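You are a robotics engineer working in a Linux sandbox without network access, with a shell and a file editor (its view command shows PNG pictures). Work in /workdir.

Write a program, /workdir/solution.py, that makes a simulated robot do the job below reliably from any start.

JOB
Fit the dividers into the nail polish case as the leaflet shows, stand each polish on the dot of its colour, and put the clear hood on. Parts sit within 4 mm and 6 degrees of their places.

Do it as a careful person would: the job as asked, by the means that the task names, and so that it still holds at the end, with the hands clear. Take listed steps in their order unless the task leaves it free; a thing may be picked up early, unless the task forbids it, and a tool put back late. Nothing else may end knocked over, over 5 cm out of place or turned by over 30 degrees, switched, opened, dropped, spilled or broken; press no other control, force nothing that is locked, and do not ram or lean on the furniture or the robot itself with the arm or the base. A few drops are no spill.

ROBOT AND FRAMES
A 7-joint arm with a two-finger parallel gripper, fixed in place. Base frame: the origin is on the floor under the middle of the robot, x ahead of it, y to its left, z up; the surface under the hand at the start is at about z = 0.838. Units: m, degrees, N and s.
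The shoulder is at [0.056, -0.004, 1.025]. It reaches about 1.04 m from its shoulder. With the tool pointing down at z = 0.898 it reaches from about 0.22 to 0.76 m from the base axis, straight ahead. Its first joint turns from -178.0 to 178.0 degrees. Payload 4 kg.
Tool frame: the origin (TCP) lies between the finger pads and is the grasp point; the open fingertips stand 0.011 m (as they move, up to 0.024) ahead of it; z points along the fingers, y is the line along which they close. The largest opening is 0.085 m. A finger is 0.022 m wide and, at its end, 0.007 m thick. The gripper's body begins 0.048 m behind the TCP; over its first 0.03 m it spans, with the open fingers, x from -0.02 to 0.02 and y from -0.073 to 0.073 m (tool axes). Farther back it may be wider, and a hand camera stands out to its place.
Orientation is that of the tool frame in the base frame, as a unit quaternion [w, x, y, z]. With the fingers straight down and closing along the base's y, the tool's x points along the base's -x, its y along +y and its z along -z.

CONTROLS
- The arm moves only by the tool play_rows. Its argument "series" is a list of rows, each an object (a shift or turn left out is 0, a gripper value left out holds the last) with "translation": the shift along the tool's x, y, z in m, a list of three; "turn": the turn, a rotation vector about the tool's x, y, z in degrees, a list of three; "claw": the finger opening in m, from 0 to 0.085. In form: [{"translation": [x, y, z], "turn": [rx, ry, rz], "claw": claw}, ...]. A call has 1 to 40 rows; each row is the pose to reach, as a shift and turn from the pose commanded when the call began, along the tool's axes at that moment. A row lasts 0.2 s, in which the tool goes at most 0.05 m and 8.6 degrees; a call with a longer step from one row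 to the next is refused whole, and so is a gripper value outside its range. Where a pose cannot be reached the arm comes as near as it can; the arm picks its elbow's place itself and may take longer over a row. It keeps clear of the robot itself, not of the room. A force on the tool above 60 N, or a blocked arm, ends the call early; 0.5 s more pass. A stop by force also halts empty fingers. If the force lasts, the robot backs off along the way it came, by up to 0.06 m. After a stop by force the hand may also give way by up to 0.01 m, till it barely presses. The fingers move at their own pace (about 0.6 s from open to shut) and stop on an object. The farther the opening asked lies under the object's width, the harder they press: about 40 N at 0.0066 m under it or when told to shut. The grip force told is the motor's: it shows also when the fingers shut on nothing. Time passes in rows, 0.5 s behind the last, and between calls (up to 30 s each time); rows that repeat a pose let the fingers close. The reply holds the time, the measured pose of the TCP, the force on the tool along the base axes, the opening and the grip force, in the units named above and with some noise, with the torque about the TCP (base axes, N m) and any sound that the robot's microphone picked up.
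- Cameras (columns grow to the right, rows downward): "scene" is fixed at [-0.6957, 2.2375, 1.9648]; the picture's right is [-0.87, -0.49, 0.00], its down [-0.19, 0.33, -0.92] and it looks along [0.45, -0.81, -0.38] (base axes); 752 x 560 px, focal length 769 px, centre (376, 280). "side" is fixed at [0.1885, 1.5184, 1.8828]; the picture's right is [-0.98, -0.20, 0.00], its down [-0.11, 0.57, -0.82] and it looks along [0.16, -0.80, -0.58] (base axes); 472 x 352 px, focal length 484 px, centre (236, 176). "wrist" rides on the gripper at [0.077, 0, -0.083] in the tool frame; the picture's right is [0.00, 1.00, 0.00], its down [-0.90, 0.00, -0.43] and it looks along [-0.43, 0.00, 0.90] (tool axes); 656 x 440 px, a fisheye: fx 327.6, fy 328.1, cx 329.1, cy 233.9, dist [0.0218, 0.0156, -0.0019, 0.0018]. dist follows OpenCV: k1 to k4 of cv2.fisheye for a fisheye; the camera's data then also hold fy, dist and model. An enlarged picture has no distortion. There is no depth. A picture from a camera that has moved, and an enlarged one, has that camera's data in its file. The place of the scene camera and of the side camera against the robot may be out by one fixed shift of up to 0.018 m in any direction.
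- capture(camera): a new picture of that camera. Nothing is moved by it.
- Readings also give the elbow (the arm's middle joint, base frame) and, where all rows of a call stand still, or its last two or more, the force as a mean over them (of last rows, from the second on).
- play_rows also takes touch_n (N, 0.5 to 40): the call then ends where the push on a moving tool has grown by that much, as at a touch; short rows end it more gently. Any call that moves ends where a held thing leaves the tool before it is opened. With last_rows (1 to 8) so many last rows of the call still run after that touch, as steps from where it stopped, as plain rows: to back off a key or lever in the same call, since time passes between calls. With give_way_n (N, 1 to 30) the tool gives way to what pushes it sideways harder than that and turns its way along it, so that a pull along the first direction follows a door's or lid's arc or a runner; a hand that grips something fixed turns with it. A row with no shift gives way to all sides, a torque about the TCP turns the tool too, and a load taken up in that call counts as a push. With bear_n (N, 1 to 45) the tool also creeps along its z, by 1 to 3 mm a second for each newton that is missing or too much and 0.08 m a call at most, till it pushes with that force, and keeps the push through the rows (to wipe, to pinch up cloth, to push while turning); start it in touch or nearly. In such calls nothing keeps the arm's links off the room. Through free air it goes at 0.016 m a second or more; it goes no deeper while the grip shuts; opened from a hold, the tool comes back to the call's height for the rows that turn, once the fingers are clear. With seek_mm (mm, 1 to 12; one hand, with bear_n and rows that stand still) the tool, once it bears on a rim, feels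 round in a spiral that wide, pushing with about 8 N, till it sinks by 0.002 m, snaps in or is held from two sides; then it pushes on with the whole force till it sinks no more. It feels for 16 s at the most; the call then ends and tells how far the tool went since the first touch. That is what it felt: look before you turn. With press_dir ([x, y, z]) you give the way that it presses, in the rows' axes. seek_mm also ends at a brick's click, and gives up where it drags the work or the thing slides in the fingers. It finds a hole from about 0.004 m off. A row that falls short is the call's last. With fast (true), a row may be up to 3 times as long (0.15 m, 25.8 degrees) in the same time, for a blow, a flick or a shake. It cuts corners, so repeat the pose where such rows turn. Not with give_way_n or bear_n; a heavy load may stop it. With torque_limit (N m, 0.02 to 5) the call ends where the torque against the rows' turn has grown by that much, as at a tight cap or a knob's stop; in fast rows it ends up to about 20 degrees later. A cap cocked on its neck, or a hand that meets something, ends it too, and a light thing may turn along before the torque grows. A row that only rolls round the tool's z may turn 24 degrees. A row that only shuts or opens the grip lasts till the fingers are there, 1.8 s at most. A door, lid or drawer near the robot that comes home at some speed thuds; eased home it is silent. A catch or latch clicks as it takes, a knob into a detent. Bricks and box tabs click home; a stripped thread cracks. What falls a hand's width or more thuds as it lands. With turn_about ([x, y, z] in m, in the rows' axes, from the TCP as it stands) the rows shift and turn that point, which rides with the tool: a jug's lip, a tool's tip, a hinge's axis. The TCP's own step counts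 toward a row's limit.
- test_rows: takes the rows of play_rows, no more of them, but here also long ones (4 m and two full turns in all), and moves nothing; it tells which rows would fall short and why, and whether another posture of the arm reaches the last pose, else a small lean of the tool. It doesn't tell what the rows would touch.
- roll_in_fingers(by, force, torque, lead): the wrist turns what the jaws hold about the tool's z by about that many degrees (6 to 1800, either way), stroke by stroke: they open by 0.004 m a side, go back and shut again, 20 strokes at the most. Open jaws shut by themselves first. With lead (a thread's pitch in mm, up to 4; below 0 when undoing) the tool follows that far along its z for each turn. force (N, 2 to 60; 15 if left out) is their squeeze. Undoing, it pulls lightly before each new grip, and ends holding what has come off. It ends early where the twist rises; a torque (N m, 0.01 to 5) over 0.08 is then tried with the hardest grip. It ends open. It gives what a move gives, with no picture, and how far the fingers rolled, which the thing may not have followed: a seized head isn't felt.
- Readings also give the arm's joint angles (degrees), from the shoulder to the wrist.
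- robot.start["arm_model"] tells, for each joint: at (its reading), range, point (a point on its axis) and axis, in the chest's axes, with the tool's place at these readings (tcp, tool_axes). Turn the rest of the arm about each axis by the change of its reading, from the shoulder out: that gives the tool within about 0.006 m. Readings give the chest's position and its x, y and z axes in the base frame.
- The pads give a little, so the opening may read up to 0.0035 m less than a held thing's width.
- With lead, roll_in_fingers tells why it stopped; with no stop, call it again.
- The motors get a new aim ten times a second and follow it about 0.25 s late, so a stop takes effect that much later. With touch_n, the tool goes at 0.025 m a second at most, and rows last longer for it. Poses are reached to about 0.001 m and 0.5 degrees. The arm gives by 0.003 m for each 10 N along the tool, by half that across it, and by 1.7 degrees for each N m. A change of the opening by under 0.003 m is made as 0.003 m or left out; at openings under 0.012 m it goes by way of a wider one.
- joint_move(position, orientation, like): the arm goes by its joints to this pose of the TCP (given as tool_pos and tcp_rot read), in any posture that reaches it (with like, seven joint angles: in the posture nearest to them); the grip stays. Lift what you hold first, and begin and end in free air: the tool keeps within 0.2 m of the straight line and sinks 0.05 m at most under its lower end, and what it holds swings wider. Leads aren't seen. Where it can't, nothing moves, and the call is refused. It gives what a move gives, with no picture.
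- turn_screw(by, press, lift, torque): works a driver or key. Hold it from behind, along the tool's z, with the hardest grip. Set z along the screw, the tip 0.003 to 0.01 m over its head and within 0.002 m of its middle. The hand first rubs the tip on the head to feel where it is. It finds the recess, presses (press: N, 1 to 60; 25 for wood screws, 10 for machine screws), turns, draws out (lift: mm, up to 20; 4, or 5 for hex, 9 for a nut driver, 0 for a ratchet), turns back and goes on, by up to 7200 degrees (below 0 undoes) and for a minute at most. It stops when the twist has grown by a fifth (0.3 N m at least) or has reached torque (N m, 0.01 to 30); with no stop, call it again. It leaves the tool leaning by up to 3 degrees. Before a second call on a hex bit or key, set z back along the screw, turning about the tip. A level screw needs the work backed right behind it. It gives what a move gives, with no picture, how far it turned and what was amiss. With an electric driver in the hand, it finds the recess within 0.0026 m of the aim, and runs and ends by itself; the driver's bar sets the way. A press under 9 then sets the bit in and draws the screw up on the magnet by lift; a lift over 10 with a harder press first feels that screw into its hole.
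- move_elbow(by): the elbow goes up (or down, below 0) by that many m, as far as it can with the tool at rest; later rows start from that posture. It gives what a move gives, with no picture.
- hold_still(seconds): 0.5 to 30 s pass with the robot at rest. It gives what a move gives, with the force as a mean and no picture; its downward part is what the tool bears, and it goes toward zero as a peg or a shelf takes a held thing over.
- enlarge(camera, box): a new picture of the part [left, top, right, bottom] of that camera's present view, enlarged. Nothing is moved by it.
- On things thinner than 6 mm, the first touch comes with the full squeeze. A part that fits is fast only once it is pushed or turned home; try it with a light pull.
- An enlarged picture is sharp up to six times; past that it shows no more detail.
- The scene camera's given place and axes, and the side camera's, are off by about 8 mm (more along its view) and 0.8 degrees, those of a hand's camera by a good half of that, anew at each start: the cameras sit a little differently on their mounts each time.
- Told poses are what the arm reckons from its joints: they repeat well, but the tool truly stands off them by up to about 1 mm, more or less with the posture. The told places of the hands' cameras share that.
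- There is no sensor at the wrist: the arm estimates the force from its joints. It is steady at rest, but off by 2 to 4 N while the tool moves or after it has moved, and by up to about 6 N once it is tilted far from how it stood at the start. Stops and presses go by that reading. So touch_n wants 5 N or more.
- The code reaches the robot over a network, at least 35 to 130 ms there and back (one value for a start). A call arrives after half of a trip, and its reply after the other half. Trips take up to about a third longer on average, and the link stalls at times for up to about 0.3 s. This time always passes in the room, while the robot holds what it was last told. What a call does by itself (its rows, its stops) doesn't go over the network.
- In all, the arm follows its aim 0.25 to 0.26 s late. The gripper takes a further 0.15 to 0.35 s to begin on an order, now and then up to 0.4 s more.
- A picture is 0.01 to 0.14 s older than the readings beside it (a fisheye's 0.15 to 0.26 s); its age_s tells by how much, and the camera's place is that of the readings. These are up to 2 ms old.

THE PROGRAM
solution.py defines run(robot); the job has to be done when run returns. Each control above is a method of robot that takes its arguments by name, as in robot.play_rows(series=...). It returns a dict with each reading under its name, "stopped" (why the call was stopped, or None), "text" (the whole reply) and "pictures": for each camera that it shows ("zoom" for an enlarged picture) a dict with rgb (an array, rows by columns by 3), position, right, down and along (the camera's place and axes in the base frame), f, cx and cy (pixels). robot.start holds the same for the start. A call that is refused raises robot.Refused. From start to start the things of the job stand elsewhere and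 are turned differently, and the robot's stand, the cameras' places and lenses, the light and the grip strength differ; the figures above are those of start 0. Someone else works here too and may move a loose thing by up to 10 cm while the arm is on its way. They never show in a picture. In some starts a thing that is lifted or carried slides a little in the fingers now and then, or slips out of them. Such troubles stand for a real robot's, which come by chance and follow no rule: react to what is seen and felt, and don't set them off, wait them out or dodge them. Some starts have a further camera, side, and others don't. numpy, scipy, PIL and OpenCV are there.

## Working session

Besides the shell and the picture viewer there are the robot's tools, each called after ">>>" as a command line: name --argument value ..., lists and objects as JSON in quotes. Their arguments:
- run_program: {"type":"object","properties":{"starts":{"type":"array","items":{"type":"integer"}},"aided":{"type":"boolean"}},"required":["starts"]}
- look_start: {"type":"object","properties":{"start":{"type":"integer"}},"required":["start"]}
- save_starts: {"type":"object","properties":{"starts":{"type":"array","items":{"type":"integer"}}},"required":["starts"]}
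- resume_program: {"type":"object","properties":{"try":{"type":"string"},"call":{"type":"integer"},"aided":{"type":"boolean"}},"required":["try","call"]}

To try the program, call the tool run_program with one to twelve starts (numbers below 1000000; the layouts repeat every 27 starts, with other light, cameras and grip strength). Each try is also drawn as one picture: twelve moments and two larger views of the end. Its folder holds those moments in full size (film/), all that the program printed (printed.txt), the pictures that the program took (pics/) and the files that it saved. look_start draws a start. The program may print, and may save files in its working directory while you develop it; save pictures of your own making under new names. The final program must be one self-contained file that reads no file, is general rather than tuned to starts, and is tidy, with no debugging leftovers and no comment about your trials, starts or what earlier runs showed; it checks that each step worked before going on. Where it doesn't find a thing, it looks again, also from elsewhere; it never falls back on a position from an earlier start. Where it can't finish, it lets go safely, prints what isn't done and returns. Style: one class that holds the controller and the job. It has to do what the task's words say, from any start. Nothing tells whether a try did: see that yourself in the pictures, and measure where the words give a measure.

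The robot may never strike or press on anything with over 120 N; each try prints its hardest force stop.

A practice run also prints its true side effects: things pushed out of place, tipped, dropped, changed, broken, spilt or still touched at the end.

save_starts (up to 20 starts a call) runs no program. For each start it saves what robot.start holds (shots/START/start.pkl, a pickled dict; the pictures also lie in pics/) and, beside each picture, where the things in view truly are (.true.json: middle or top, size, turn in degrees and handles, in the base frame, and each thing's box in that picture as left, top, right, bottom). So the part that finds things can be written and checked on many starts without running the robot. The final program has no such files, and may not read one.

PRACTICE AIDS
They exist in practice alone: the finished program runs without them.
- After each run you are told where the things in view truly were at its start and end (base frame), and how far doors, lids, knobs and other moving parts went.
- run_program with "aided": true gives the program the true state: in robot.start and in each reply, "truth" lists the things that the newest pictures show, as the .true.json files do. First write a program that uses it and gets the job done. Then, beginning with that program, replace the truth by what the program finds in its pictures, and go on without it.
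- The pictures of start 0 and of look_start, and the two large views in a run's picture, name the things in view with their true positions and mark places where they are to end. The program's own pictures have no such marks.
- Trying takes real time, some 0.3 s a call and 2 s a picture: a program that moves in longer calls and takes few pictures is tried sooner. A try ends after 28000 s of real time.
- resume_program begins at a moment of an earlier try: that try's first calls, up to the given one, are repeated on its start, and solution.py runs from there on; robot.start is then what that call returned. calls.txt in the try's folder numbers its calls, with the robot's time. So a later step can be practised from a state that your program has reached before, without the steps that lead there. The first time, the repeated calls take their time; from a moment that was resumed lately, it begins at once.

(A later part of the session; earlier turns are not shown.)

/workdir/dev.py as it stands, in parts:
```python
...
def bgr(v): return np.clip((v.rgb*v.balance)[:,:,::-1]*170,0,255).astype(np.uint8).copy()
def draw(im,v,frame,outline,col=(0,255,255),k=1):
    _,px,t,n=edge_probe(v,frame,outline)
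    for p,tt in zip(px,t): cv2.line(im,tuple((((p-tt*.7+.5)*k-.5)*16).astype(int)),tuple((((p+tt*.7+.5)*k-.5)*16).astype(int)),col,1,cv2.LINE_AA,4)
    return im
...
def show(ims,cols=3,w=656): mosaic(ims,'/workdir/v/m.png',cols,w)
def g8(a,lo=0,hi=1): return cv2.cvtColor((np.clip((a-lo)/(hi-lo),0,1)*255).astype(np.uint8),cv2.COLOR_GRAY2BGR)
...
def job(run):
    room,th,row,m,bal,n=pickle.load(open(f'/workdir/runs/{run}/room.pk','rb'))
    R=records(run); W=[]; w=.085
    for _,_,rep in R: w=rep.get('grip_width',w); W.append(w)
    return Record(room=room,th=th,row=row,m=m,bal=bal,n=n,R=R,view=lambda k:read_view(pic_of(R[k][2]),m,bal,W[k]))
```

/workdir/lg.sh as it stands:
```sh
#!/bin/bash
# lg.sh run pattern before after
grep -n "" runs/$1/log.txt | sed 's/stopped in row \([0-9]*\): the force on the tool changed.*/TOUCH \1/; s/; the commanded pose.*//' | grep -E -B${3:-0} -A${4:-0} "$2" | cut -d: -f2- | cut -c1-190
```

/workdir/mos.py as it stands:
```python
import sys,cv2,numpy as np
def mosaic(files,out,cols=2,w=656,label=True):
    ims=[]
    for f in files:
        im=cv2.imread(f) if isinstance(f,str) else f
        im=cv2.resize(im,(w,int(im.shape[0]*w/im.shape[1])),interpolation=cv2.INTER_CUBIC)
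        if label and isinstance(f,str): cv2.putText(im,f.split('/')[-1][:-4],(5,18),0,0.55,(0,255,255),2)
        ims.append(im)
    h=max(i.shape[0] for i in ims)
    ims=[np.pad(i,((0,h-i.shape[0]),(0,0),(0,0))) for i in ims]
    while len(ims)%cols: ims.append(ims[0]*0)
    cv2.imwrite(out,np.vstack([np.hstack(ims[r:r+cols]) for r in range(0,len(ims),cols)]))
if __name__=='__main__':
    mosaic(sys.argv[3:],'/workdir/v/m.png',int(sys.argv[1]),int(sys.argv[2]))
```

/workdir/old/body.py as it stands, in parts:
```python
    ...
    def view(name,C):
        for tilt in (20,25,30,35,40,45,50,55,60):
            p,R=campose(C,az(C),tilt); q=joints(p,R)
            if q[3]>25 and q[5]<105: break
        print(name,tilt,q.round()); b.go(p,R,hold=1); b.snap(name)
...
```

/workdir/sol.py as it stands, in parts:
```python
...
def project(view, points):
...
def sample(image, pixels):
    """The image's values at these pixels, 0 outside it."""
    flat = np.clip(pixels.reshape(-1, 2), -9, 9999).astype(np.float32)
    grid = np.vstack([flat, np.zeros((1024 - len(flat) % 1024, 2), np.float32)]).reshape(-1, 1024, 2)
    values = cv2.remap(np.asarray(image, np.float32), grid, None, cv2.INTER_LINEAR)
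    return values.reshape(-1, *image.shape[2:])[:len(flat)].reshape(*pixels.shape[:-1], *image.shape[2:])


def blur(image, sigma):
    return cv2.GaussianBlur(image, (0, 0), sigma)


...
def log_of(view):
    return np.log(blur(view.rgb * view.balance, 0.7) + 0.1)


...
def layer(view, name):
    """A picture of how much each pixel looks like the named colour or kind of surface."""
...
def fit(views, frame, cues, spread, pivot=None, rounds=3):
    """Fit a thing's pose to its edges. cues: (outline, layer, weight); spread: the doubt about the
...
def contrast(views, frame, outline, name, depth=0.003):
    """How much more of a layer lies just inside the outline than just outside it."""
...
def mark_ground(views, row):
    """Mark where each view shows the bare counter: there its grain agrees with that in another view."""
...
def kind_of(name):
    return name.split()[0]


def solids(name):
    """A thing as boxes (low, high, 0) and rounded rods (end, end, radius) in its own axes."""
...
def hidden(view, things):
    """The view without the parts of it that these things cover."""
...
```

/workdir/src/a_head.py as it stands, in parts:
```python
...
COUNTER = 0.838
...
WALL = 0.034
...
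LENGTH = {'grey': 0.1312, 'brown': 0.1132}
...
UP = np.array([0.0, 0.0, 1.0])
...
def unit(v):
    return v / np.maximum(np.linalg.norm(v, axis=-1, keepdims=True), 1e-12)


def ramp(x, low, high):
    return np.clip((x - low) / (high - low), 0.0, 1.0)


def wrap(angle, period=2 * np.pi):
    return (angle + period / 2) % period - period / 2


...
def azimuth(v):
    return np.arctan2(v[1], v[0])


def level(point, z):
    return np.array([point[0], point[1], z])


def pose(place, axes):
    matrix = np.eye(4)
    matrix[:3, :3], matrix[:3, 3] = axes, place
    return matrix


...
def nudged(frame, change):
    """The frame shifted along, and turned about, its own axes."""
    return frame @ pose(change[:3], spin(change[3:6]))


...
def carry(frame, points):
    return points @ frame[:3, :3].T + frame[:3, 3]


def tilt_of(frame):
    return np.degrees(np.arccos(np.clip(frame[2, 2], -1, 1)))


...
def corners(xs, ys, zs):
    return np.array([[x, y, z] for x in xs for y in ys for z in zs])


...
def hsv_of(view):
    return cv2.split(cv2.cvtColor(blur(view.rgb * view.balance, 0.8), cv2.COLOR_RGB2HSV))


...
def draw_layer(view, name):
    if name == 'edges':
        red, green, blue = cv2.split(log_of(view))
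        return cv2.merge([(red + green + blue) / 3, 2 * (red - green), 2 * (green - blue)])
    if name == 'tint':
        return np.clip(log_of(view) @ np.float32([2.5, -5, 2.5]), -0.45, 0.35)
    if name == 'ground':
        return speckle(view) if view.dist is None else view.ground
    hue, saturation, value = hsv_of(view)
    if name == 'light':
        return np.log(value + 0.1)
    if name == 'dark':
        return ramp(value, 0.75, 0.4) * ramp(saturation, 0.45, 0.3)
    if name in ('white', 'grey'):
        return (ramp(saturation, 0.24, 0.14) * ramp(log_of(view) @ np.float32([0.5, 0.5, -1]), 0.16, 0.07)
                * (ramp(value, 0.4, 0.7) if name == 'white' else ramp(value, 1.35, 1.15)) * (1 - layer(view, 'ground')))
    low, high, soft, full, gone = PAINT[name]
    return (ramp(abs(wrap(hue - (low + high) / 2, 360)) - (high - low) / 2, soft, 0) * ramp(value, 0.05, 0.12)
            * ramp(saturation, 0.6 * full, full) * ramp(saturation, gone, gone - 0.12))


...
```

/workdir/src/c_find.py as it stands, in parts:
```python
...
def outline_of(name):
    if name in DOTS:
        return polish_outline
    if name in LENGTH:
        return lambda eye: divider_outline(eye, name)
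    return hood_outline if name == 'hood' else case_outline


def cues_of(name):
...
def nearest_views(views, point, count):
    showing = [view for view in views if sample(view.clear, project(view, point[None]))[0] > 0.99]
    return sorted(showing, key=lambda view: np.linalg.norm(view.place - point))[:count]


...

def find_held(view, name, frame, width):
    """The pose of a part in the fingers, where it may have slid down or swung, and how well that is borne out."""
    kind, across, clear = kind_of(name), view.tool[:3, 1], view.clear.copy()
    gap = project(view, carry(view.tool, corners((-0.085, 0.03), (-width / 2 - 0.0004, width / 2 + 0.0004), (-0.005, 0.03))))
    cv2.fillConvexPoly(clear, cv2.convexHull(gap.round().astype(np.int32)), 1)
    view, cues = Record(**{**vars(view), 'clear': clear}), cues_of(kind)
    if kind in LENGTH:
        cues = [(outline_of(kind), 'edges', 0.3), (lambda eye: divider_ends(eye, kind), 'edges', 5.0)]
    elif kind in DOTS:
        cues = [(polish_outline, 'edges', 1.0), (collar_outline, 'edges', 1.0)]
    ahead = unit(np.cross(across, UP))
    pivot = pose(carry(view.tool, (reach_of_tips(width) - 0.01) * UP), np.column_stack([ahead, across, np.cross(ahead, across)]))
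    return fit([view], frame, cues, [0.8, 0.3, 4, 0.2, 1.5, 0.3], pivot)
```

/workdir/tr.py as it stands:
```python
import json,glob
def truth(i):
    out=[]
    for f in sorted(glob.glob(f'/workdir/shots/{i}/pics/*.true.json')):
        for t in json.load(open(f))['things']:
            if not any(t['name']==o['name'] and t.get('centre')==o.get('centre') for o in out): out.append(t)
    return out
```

View /workdir/v/m.png

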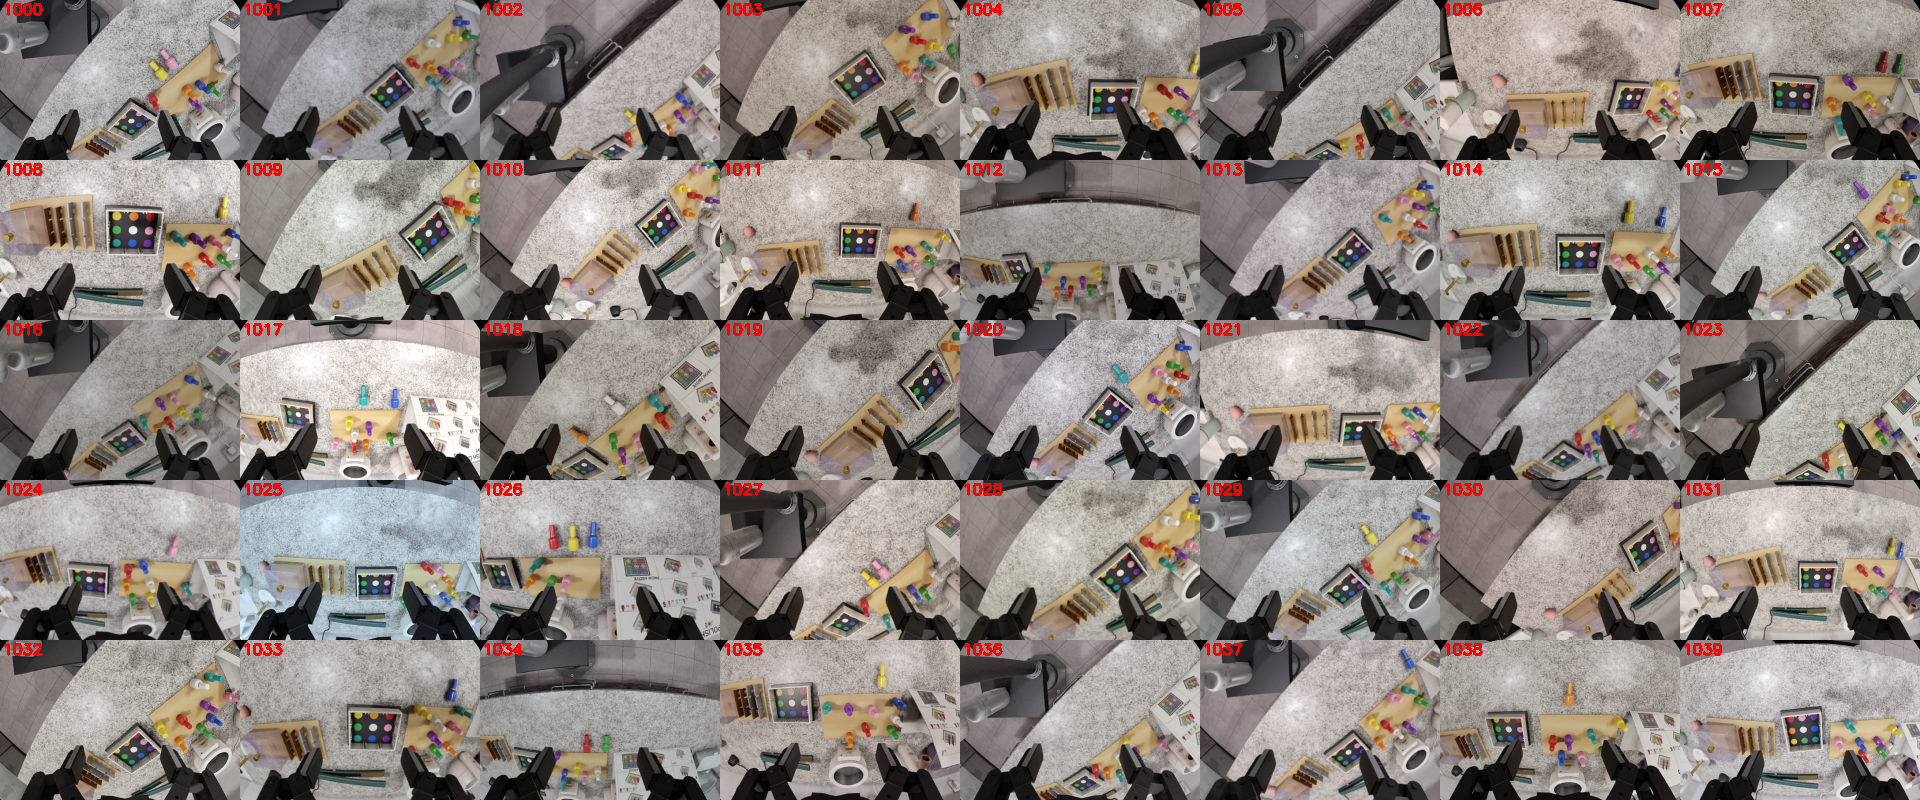

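```bash
cd /workdir && cat > t44.py <<'E'
from dev import *
ims=[cv2.imread(f'runs/021_start111/pics/000_{c}.png') for c in('wrist','scene')]+[cv2.imread('shots/1017/pics/000_scene.png')]
J=job('021_start111')
for k in (38,40,42,51,53,55): ims.append(J.view(k).rgb[:,:,::-1].copy())
show(ims,3,656)
E
python3 t44.py
```

```text
(no output)
```

View /workdir/v/m.png

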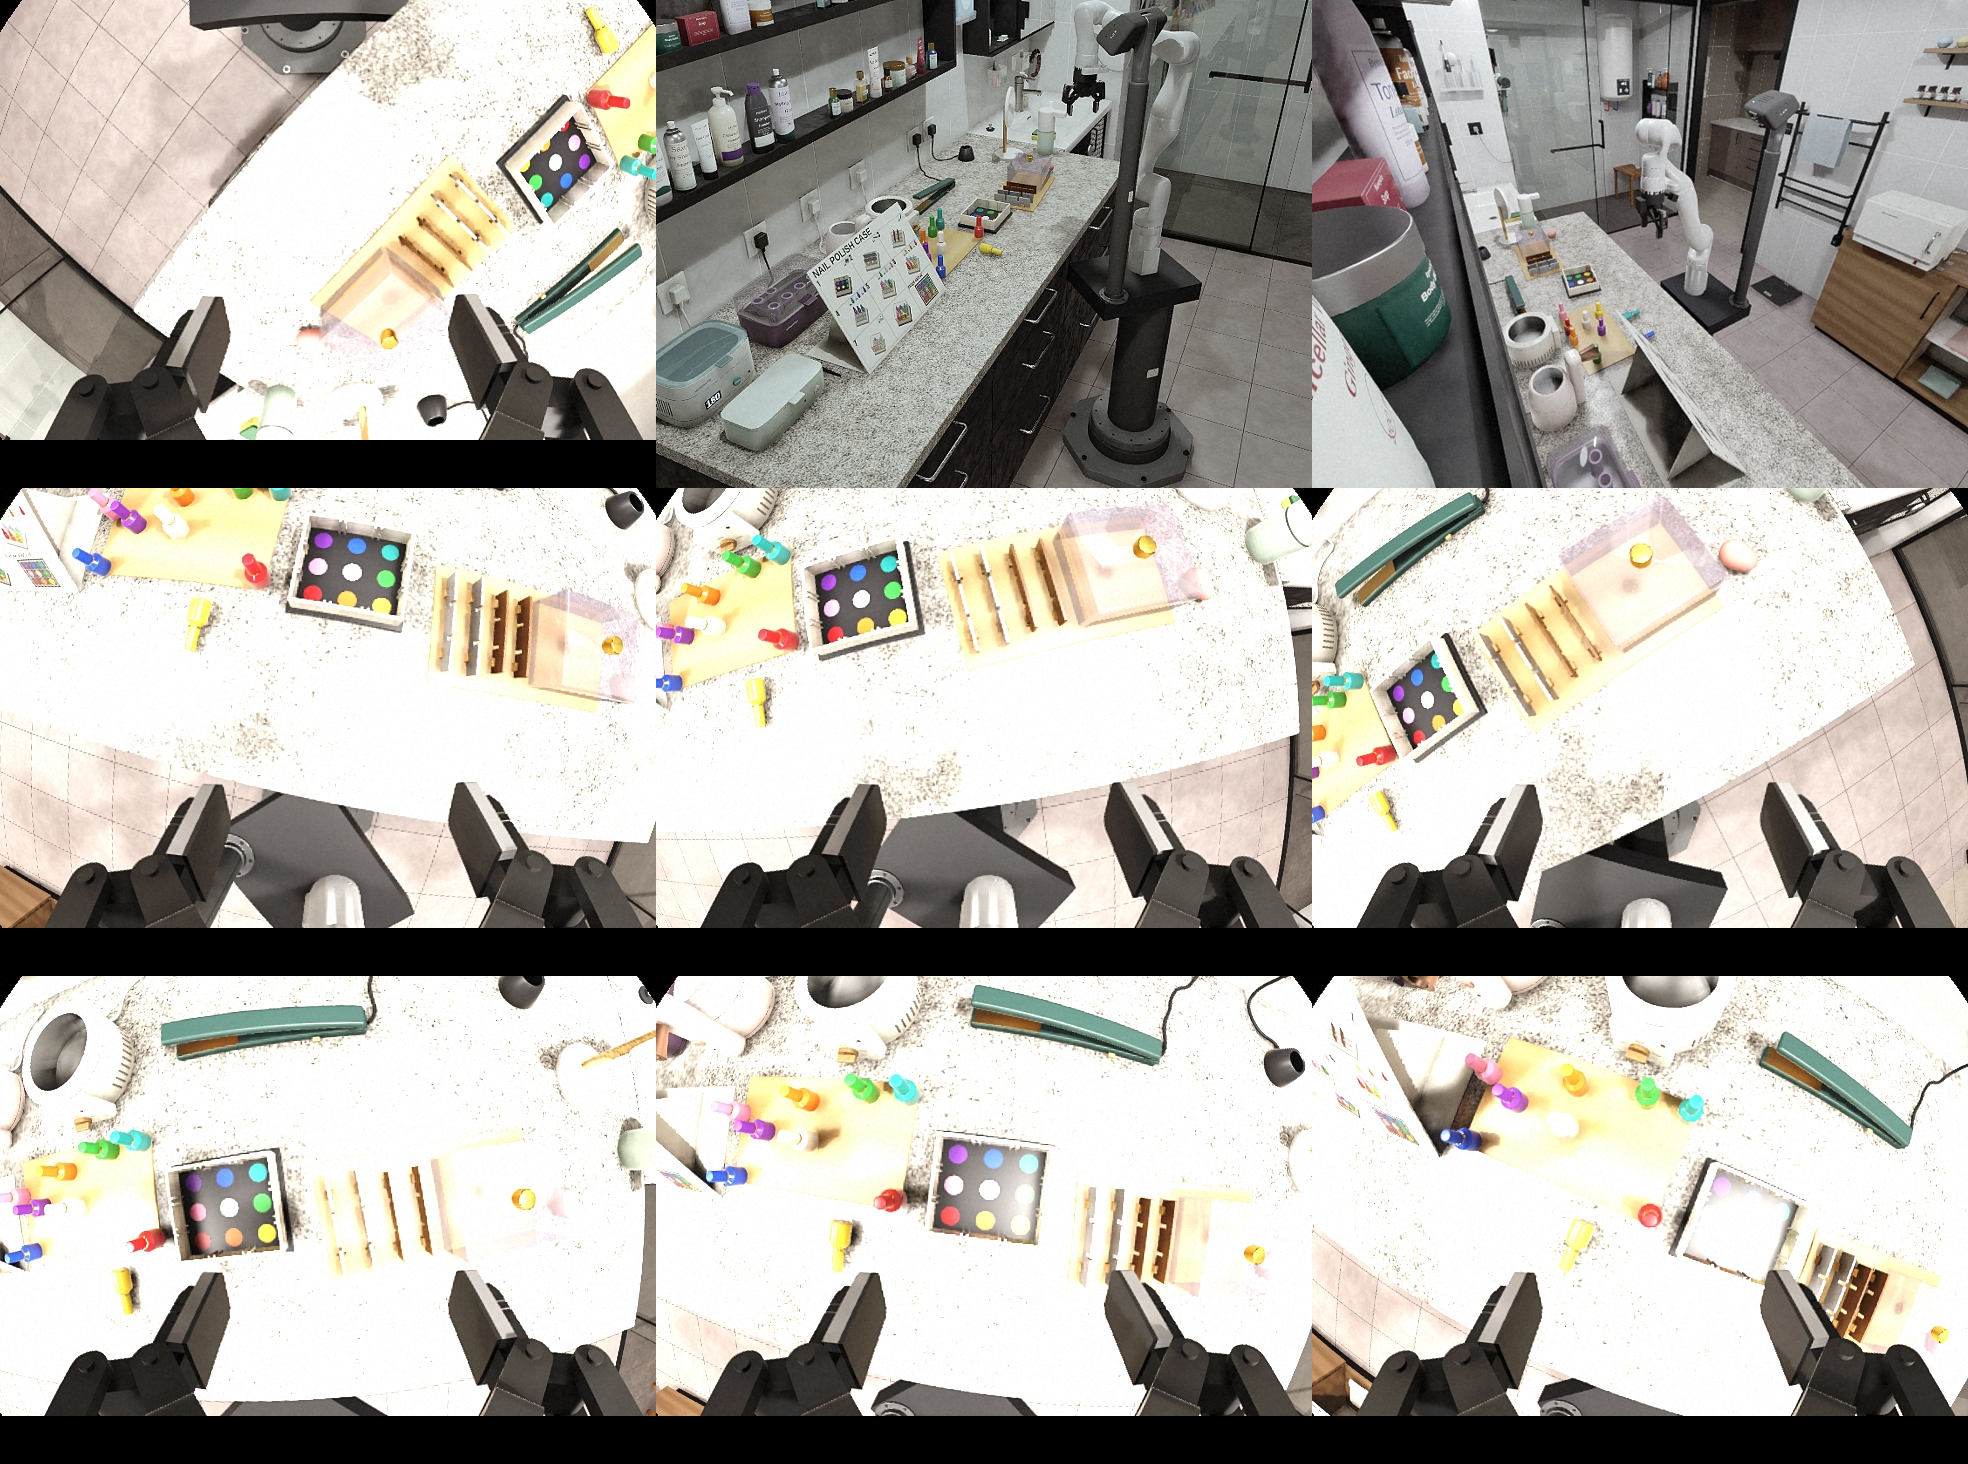

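```bash
cd /workdir; ./lg.sh 021_start126 'PLAN red' 2 8 | tail -12; for s in 109 110 117 118; do echo == $s; grep -n "LOST" runs/021_start$s/log.txt | tail -1 | cut -c1-150; n=$(grep -n "LOST" runs/021_start$s/log.txt | tail -1 | cut -d: -f1); tail -n +$n runs/021_start$s/log.txt | grep -v "play\|route\|straighten" | awk '/TROUBLE/{c++} c<2' | grep -E "candidate (white|orange|teal|green)|inspected|TROUBLE" | cut -c1-120 | head -14; done
cat > t45.py <<'E'
from dev import *
ims=[]
for s,name in ((126,'red'),(109,'white'),(110,'orange'),(117,'teal'),(118,'green'),(108,None)):
    J=job(f'021_start{s}'); T=[t for _,_,r in J.R for t in r.get('truth',[]) if t['name']==(f'{name} nail polish' if name else 'nail polish case')][-1]; print(s,T)
    c=np.array(T['centre']); ks=[k for k in range(len(J.R)-1,len(J.R)-110,-1) if J.R[k][0] in('enlarge','capture')]
    best=[]
    for k in ks:
        v=J.view(k); p=project(v,c[None])[0]
        if sample(v.clear,p[None])[0]>.9: best.append((v.fx/np.linalg.norm(v.place-c),k))
    for sc,k in sorted(best)[::-1][:2]:
        v=J.view(k); p=project(v,c[None])[0]; h=int(sc*.09); im=cv2.copyMakeBorder(bgr(v),h,h,h,h,0)[int(p[1]):int(p[1])+2*h,int(p[0]):int(p[0])+2*h]; ims.append(cv2.resize(im,(330,330)))
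show(ims,6,330)
E
python3 t45.py
```

```text
[574]   route 0.9978 16
--
[612] hood 0.586 [ 423.5 -411.7  837.3] yaw 88.1 tilt [ 0.  -0.1]
[612] candidate red 0.6746 [ 563.6 -100.4  852.5] yaw 39.0 tilt [-44.5 -36.1]
[612] PLAN red seat m19.3 e1.44 w16 lean 40>50 q7 -138>31 [0.   0.   0.09]
[612]   route 1.0 10
[613]    play 11 [520.2 -46.9 955.7] err [0.4 0.2 0. ] 0.1 F [-2.1, 2.8, -4.0] w 0.0564 0.0 q [ 61  27  59 119  25  26 -81]  
[614] again red 0.7179 0.6485 d[1.1 0.  0.2] r[ 0. -2.  0.] [564.3 -99.5 852.7] yaw 41.1 tilt [-43.2 -37.6]
[615]    play 3 [519.  -47.6 937.7] err [-0.4  0.   0. ] 0.3 F [-1.4, 2.1, -2.4] w 0.0303 0.1 q [ 60  29  58 122  26  22 -81]  
[616]    play 16 [519.  -47.6 865.7] err [-0.1  0.5  5.2] 0.2 F [-3.6, 1.5, -0.3] w 0.0303 0.1 q [ 56  39  55 126  23   9 -84] TOUCH 16
[616] TROUBLE TOUCH 16
[618]    play 9 [519.  -47.6 955.7] err [-0.  -0.2 -0.1] 0.2 F [-2.0, 2.4, -4.4] w 0.0303 0.1 q [ 61  26  60 121  26  24 -79]  
== 109
422:[334] LOST white [ 192.2  556.1 1039.8] yaw -24.7 tilt [-10.7 -10.4] None
[334] TROUBLE the white part slipped out of the fingers
[372] candidate white 0.215 [ 35.  299.6 856.8] yaw -100.5 tilt [10.5 56.3]
[380]   inspected 0.0206 [ 39.6 314.2 838.8] yaw 0.0 tilt [-0. -0.]
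[380] candidate white 0.1533 [ 98.6 301.3 857.2] yaw -144.6 tilt [46.7 33.2]
[386]   inspected 0.0199 [ 98.4 249.4 855.7] yaw 41.1 tilt [-43.2 -37.7]
[386] candidate white 0.1267 [107.1 533.3 858.1] yaw 141.2 tilt [ 44.6 -35.9]
[391]   inspected 0.1968 [113.1 534.6 855.3] yaw 136.6 tilt [ 41.6 -39.4]
[391] candidate white 0.1245 [109.1 534.1 858.4] yaw 136.8 tilt [ 41.8 -39.2]
[396]   inspected 0.1816 [109.4 530.9 854.6] yaw 136.8 tilt [ 41.8 -39.2]
[396] candidate white 0.1105 [258.7 112.3 858.1] yaw 38.1 tilt [-45.1 -35.4]
[403]   inspected 0.0193 [236.8 106.7 843.7] yaw -0.1 tilt [-2.8  4.5]
[403] candidate white 0.1024 [-57.9 755.7 855.9] yaw -156.7 tilt [52.6 22.7]
[409]   inspected 0.0721 [-37.8 720.8 856.8] yaw 44.8 tilt [-40.7 -40.3]
[409] candidate white 0.0832 [-14.  363.9 856.4] yaw -99.2 tilt [ 9.1 56.5]
== 110
565:[438] LOST orange [448.6 391.  961.5] yaw 45.0 tilt [-0.   0.1] None
[438] TROUBLE the orange part slipped out of the fingers
[476] candidate orange 0.1201 [651.7 557.4 856.2] yaw 51.4 tilt [-35.7 -44.8]
[482]   inspected 0.0723 [638.6 544.3 854.4] yaw 41.4 tilt [-43.  -37.9]
[482] candidate orange 0.0145 [348.3 502.5 856.6] yaw -142.5 tilt [45.5 34.8]
[488]   inspected 0.0189 [346.1 503.5 856.2] yaw -142.9 tilt [45.7 34.5]
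[488] candidate orange 0.0117 [274.3 734.1 853.9] yaw 118.7 tilt [ 27.3 -50. ]
[494]   inspected 0.0011 [248.3 723.9 852.5] yaw 126.5 tilt [ 34.1 -46. ]
[494] candidate orange 0.0091 [434.4 672.9 844.5] yaw -0.0 tilt [-0.  0.]
[500]   inspected 0.031 [426.9 654.4 835.9] yaw -0.0 tilt [ 1.4 -3.3]
== 117
280:[226] LOST teal [ 536.2  -37.4 1011.1] yaw -1.6 tilt [-0.3  0.1] None
[226] TROUBLE the teal part slipped out of the fingers
[264] candidate teal 0.161 [ 753.4 -138.8  855.7] yaw 179.2 tilt [57.3 -0.8]
[270]   inspected 0.0429 [ 747.4 -131.7  841.8] yaw 0.0 tilt [-0.  0.]
[270] candidate teal 0.0677 [757.5 -50.7 855.8] yaw -9.9 tilt [-56.4   9.8]
[276]   inspected 0.0473 [758.2  14.2 856.6] yaw -172.4 tilt [56.8  7.6]
[276] candidate green 0.3932 [599.5 368.6 843.7] yaw 0.0 tilt [ 0. -0.]
[276] candidate white 0.3366 [552.9 375.7 846.7] yaw 0.0 tilt [0. 0.]
[282]   inspected 0.2684 [553.2 375.5 845.9] yaw 0.0 tilt [0. 0.]
[288]   inspected 0.3975 [520.5 284.8 845.3] yaw 0.0 tilt [-0.  0.]
[288] candidate orange 0.5153 [627.5 212.1 843.7] yaw 0.0 tilt [0. 0.]
== 118
456:[358] LOST green [ 492.4  356.5 1011.5] yaw 44.9 tilt [-0.   0.1] None
[358] TROUBLE the green part slipped out of the fingers
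[397] candidate green 0.103 [1054.1 -157.1  858.6] yaw -37.6 tilt [-45.4  34.9]
[403]   inspected 0.0685 [1077.  -100.5  852.6] yaw -125.3 tilt [33.1 46.7]
[403] candidate green 0.0025 [-13.2 834.2 838.8] yaw 0.0 tilt [2.3 1.6]
[410]   inspected 0.0171 [ -6.1 826.3 838.2] yaw 0.1 tilt [2.8 2.7]
[410] candidate white 0.6573 [276.8 525.8 848.6] yaw -0.0 tilt [-0.  0.]
[416]   inspected 0.4655 [277.2 525.4 847.1] yaw -0.0 tilt [-0.  0.]
[416] candidate orange 0.646 [382.3 513.4 859.3] yaw 13.7 tilt [-55.7 -13.5]
126 {'name': 'red nail polish', 'centre': [0.541, -0.072, 0.853], 'size': [0.03, 0.03, 0.072], 'yaw': 40.0, 'tilt': 91, 'foot_top_z': [0.831, 0.874]}
109 {'name': 'white nail polish', 'centre': [0.091, 0.511, 0.853], 'size': [0.03, 0.03, 0.072], 'yaw': -43.0, 'tilt': 91, 'foot_top_z': [0.834, 0.871]}
110 {'name': 'orange nail polish', 'centre': [0.448, 0.392, 0.886], 'size': [0.03, 0.03, 0.072], 'yaw': -56.0, 'tilt': 0, 'foot_top_z': [0.85, 0.922]}
117 {'name': 'teal nail polish', 'centre': [0.536, 0.015, 0.886], 'size': [0.03, 0.03, 0.072], 'yaw': 90.0, 'tilt': 0, 'foot_top_z': [0.85, 0.922]}
118 {'name': 'green nail polish', 'centre': [0.45, 0.375, 0.892], 'size': [0.03, 0.03, 0.072], 'yaw': 137.0, 'tilt': 79, 'foot_top_z': [0.868, 0.915]}
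108 {'name': 'nail polish case', 'centre': [0.583, -0.1, 0.861], 'size': [0.156, 0.138, 0.046], 'yaw': -91.0, 'tilt': 0, 'foot_top_z': [0.838, 0.884]}
```

View /workdir/v/m.png

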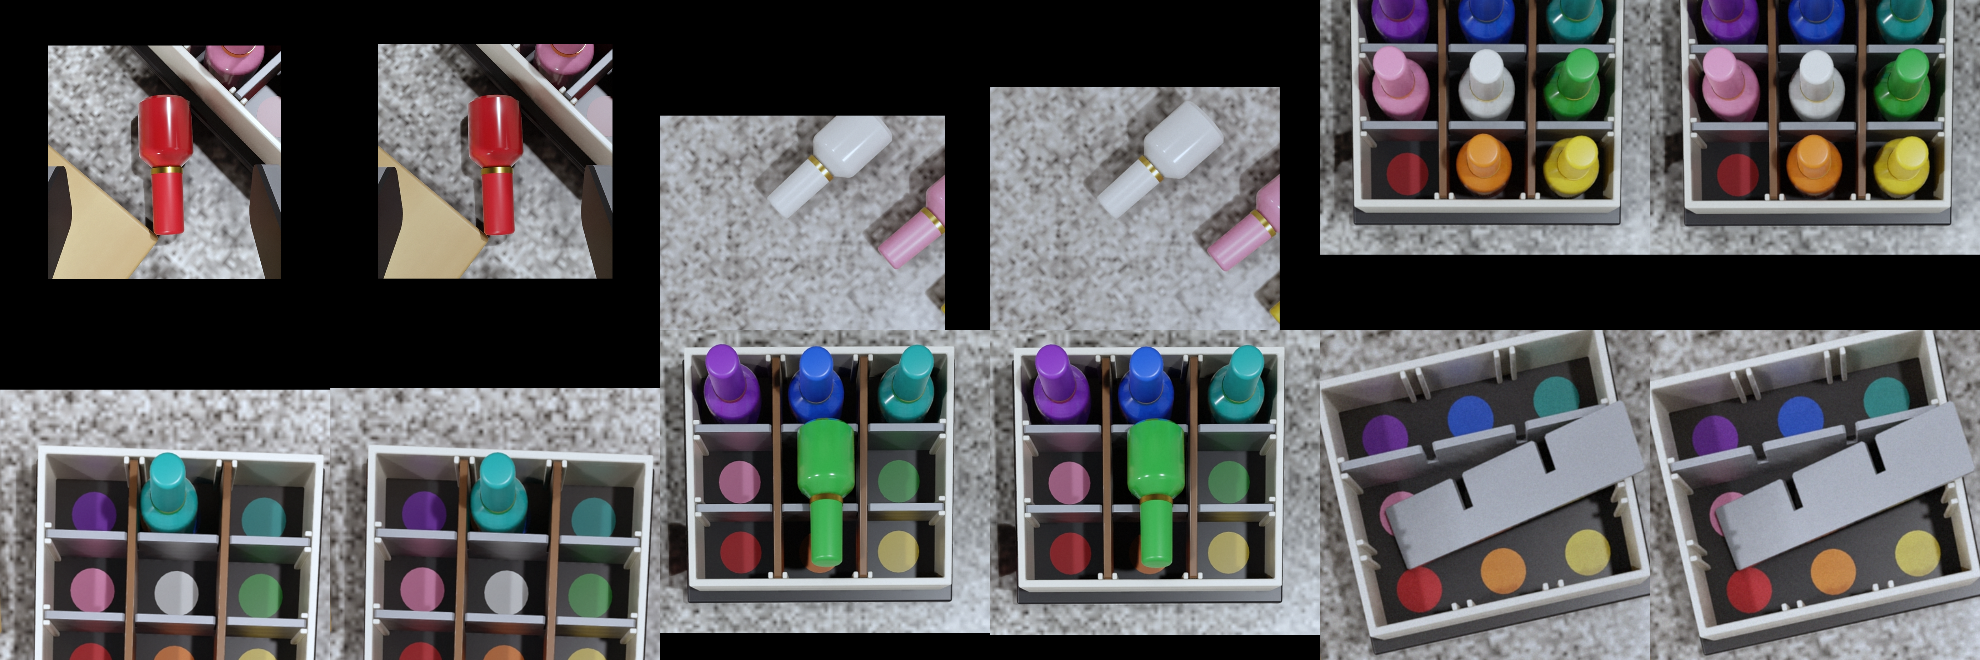

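```bash
cd /workdir
cat > t46.py <<'E'
from dev import *
cases=[('019_start81',123),('019_start82',172),('019_start84',132),('019_start86',185),('021_start108',0)]
ims=[]
for run,n in cases[1:]:
    J=job(run); ks=[k for k in range(n+1,len(J.R)) if J.R[k][0]=='enlarge']; ks=ks[:2] if n else ks[-2:]
    for k in ks:
        v=J.view(k); L=log_of(v); a=blur(L[...,2]-L[...,0],1.5)
        ims+=[bgr(v),g8(a,-.05,.2),g8(layer(v,'grey'))]
show(ims,6,320)
E
python3 t46.py
```

```text
(no output)
```

View /workdir/v/m.png

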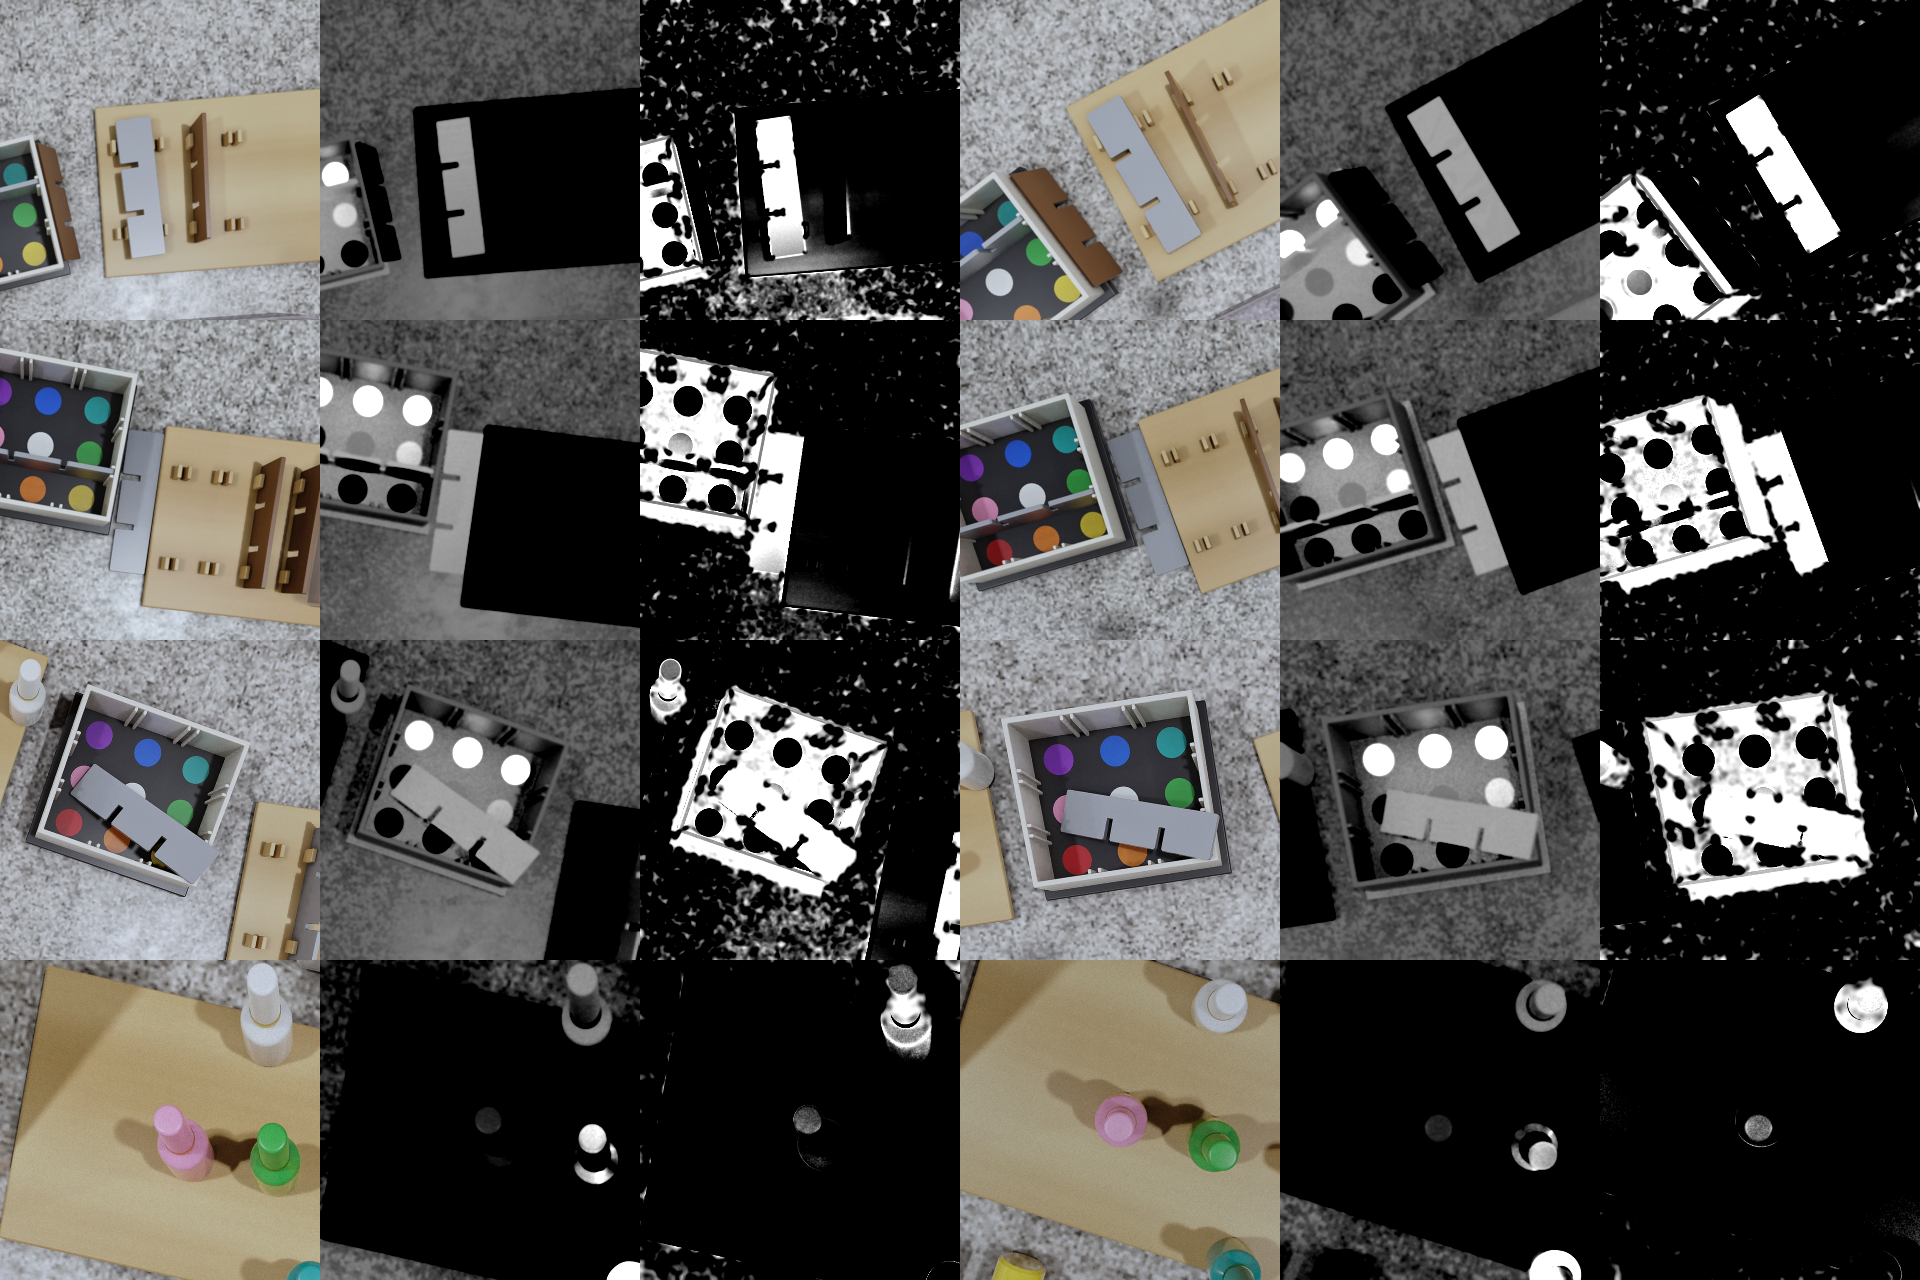

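```bash
cd /workdir && python3 - <<'E'
s=open('src/a_head.py').read()
s=s.replace("""    hue, saturation, value = hsv_of(view)
    if name == 'light':""","""    hue, saturation, value = hsv_of(view)
    if name == 'slate':
        bluish = ramp(blur(log_of(view) @ np.float32([-1, 0, 1]), 1.2), 0.05, 0.09)
        return layer(view, 'grey') * ramp(value, 0.4, 0.6) * (0.4 + 0.6 * bluish)
    if name == 'light':""")
open('src/a_head.py','w').write(s)
s=open('src/c_find.py').read()
new='''def overlap(views, kind, places, axes):
    """For each pose of a part: how much of its silhouette lies on its colour, less how much does not."""
    total = 0.0
    for low, high, radius in solids(kind):
        size = high - low + 1.7 * radius
        counts = np.minimum(np.ceil(size / 0.012).astype(int), 9)
        points = (low + high) / 2 + size * corners(*(np.linspace(-0.5, 0.5, 2 * n + 1)[1::2] for n in counts))
        points = (places[:, None] + points @ np.swapaxes(axes, 1, 2)).astype(np.float32)
        for view in views:
            area = abs(np.einsum('nij,ni->nj', axes, unit(view.place - places))) @ (size.prod() / size)
            pixels = project(view, points)
            paint = sample(layer(view, 'slate' if kind == 'grey' else kind), pixels)
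            total += np.sqrt(area) * ((paint - 0.35) * sample(view.clear, pixels)).mean(1)
    return total


def find_fallen(views, kind, centre, reach):
    """The best (score, pose) of a divider or bottle that may lie any way round near the centre."""
    random, middle = np.random.default_rng(0), 0.017 * UP
    spots = level(centre, COUNTER) + random.uniform([-reach, -reach, 0.0], [reach, reach, 0.07], (30000, 3))
    paint = sum(sample(layer(view, 'slate' if kind == 'grey' else kind), pixels) * sample(view.clear, pixels)
                for view in views for pixels in [project(view, spots)])
    spots = spots[np.argsort(-paint * random.uniform(0.6, 1, len(spots)))[:1500]].repeat(4, 0)
    angles = random.uniform(-np.pi, np.pi, (len(spots), 3)) * [1, 0.1 if kind in LENGTH else 0.5, 1]
    axes = Rotation.from_euler('ZYX', angles).as_matrix()
    merit = overlap(views, kind, spots - axes @ middle, axes)
    for step, count in zip(0.8 ** np.arange(12), [80] * 3 + [30] * 9):
        best = np.argsort(-merit)[:count]
        sway = step * random.standard_normal((count, 30, 6)) * random.uniform(0, 1, (count, 30, 1))
        sway[:, 0] = 0
        spots = (spots[best, None] + 0.012 * sway[..., :3]).reshape(-1, 3)
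        spots[:, 2] = np.maximum(spots[:, 2], COUNTER)
        turns = sway[..., 3:] * ([0.7, 0.25, 0.25] if kind in LENGTH else 0.7)
        axes = axes[best].repeat(30, 0) @ Rotation.from_rotvec(turns.reshape(-1, 3)).as_matrix()
        merit = overlap(views, kind, spots - axes @ middle, axes).reshape(count, 30)
        best = 30 * np.arange(count) + merit.argmax(1)
        spots, axes, merit = spots[best], axes[best], merit.max(1)
    guesses = []
    for k in np.argsort(-merit):
        guess = pose(spots[k] - axes[k] @ middle, axes[k])
        if len(guesses) < 4 and all(np.linalg.norm(carry(guess, middle) - carry(other, middle)) > 0.008 for other in guesses):
            guesses.append(guess)
    if kind in LENGTH:
        guesses += [nudged(guess, [0, 0, WALL, np.pi, 0, 0]) for guess in guesses]
    found = []
    for guess in guesses:
        frame, _ = fit(views, guess, cues_of(kind), [3, 3, 3, 7, 4, 3], guess @ pose(middle, np.eye(3)))
        frame, support = fit(views, frame, cues_of(kind), [1, 1, 1, 2, 1, 1], frame @ pose(middle, np.eye(3)), 2)
        found.append((support * contrast(views, frame, outline_of(kind), 'slate' if kind == 'grey' else kind, 0.002), frame))
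    return max(found, key=lambda item: item[0])


def find_held('''
s=s.replace('def find_held(',new)
open('src/c_find.py','w').write(s)
E
cat > t47.py <<'E'
from dev import *
cases=[('019_start81',123,'grey'),('019_start82',172,'grey'),('019_start82',178,'brown'),('019_start84',132,'grey'),('019_start86',185,'grey'),('019_start87',135,'brown'),('019_start88',140,'brown')]
ims=[]
for run,n,kind in cases:
    J=job(run); L=open(f'runs/{run}/log.txt').read().splitlines()
    T=eval([l for l in L if l.startswith(f'[{n}] INSPECT')][0].split('INSPECT ')[1]); c=np.array(T['centre'])
    things,seated=pickle.load(open(f'runs/{run}/end.pk','rb'))
    n0=int([l for l in L if 'SURVEY' in l][0][1:].split(']')[0])
    S=[J.view(k) for k in range(n0+1,len(J.R)) if J.R[k][0]=='capture'][:14]; mark_ground(S,J.row)
    Z=[J.view(k) for k in range(n+1,len(J.R)) if J.R[k][0]=='enlarge'][:3]
    known={k:f for k,f in things.items() if kind_of(k)==kind}
    centre=carry(J.row,np.array([.1,0,0]))
    t=time.time(); near=[hidden(v,known) for v in nearest_views(S,centre,5)]
    s1,f1=find_fallen(near,kind,centre,.2); t1=time.time()-t; t=time.time()
    s2,f2=find_fallen([hidden(v,known) for v in Z],kind,c,.03)
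    e=lambda s,f:'%.2f %s tilt %.0f/%d yaw %.0f'%(s,((carry(f,.017*UP)-c)*1e3).round(1),tilt_of(f),T['tilt'],wrap(np.degrees(azimuth(f[:3,0]))-T['yaw'],180))
    print(run,kind,e(s1,f1),'|',e(s2,f2),'t %.1f %.1f'%(t1,time.time()-t),flush=True)
    ims+=[draw(bgr(v),v,f2,outline_of(kind)) for v in Z[:2]]
show(ims,5,390)
E
OMP_NUM_THREADS=1 python3 t47.py
```

```text
019_start81 grey 0.01 [ -84.7 -182.1   65.2] tilt 28/7 yaw -88 | 0.37 [-0.2  0.6 -0.4] tilt 6/7 yaw -0 t 2.1 1.6
019_start82 grey 0.17 [1.4 1.  0.6] tilt 91/90 yaw 0 | 0.49 [1.3 0.3 0.2] tilt 90/90 yaw 0 t 0.8 1.4
019_start82 brown 0.33 [ 1.5  1.4 -0.5] tilt 27/32 yaw -0 | 0.45 [ 1.5  0.3 -0.1] tilt 30/32 yaw -0 t 1.6 1.3
019_start84 grey 0.25 [0.3 0.5 1.4] tilt 85/90 yaw 0 | 0.44 [ 0.4 -0.3  1. ] tilt 89/90 yaw 0 t 1.5 0.7
019_start86 grey 0.46 [0.2 0.8 0.9] tilt 90/91 yaw 0 | 0.51 [0.1 0.3 0.9] tilt 92/91 yaw 0 t 2.1 2.5
019_start87 brown 0.51 [-0.1 -0.  -1.3] tilt 28/31 yaw -1 | 0.20 [ 0.7 -1.  -2.7] tilt 37/31 yaw -0 t 2.3 1.4
019_start88 brown 0.13 [1.4 0.4 1.4] tilt 12/10 yaw 1 | 0.39 [ 0.5 -0.4 -1. ] tilt 10/10 yaw 0 t 1.8 1.2
```

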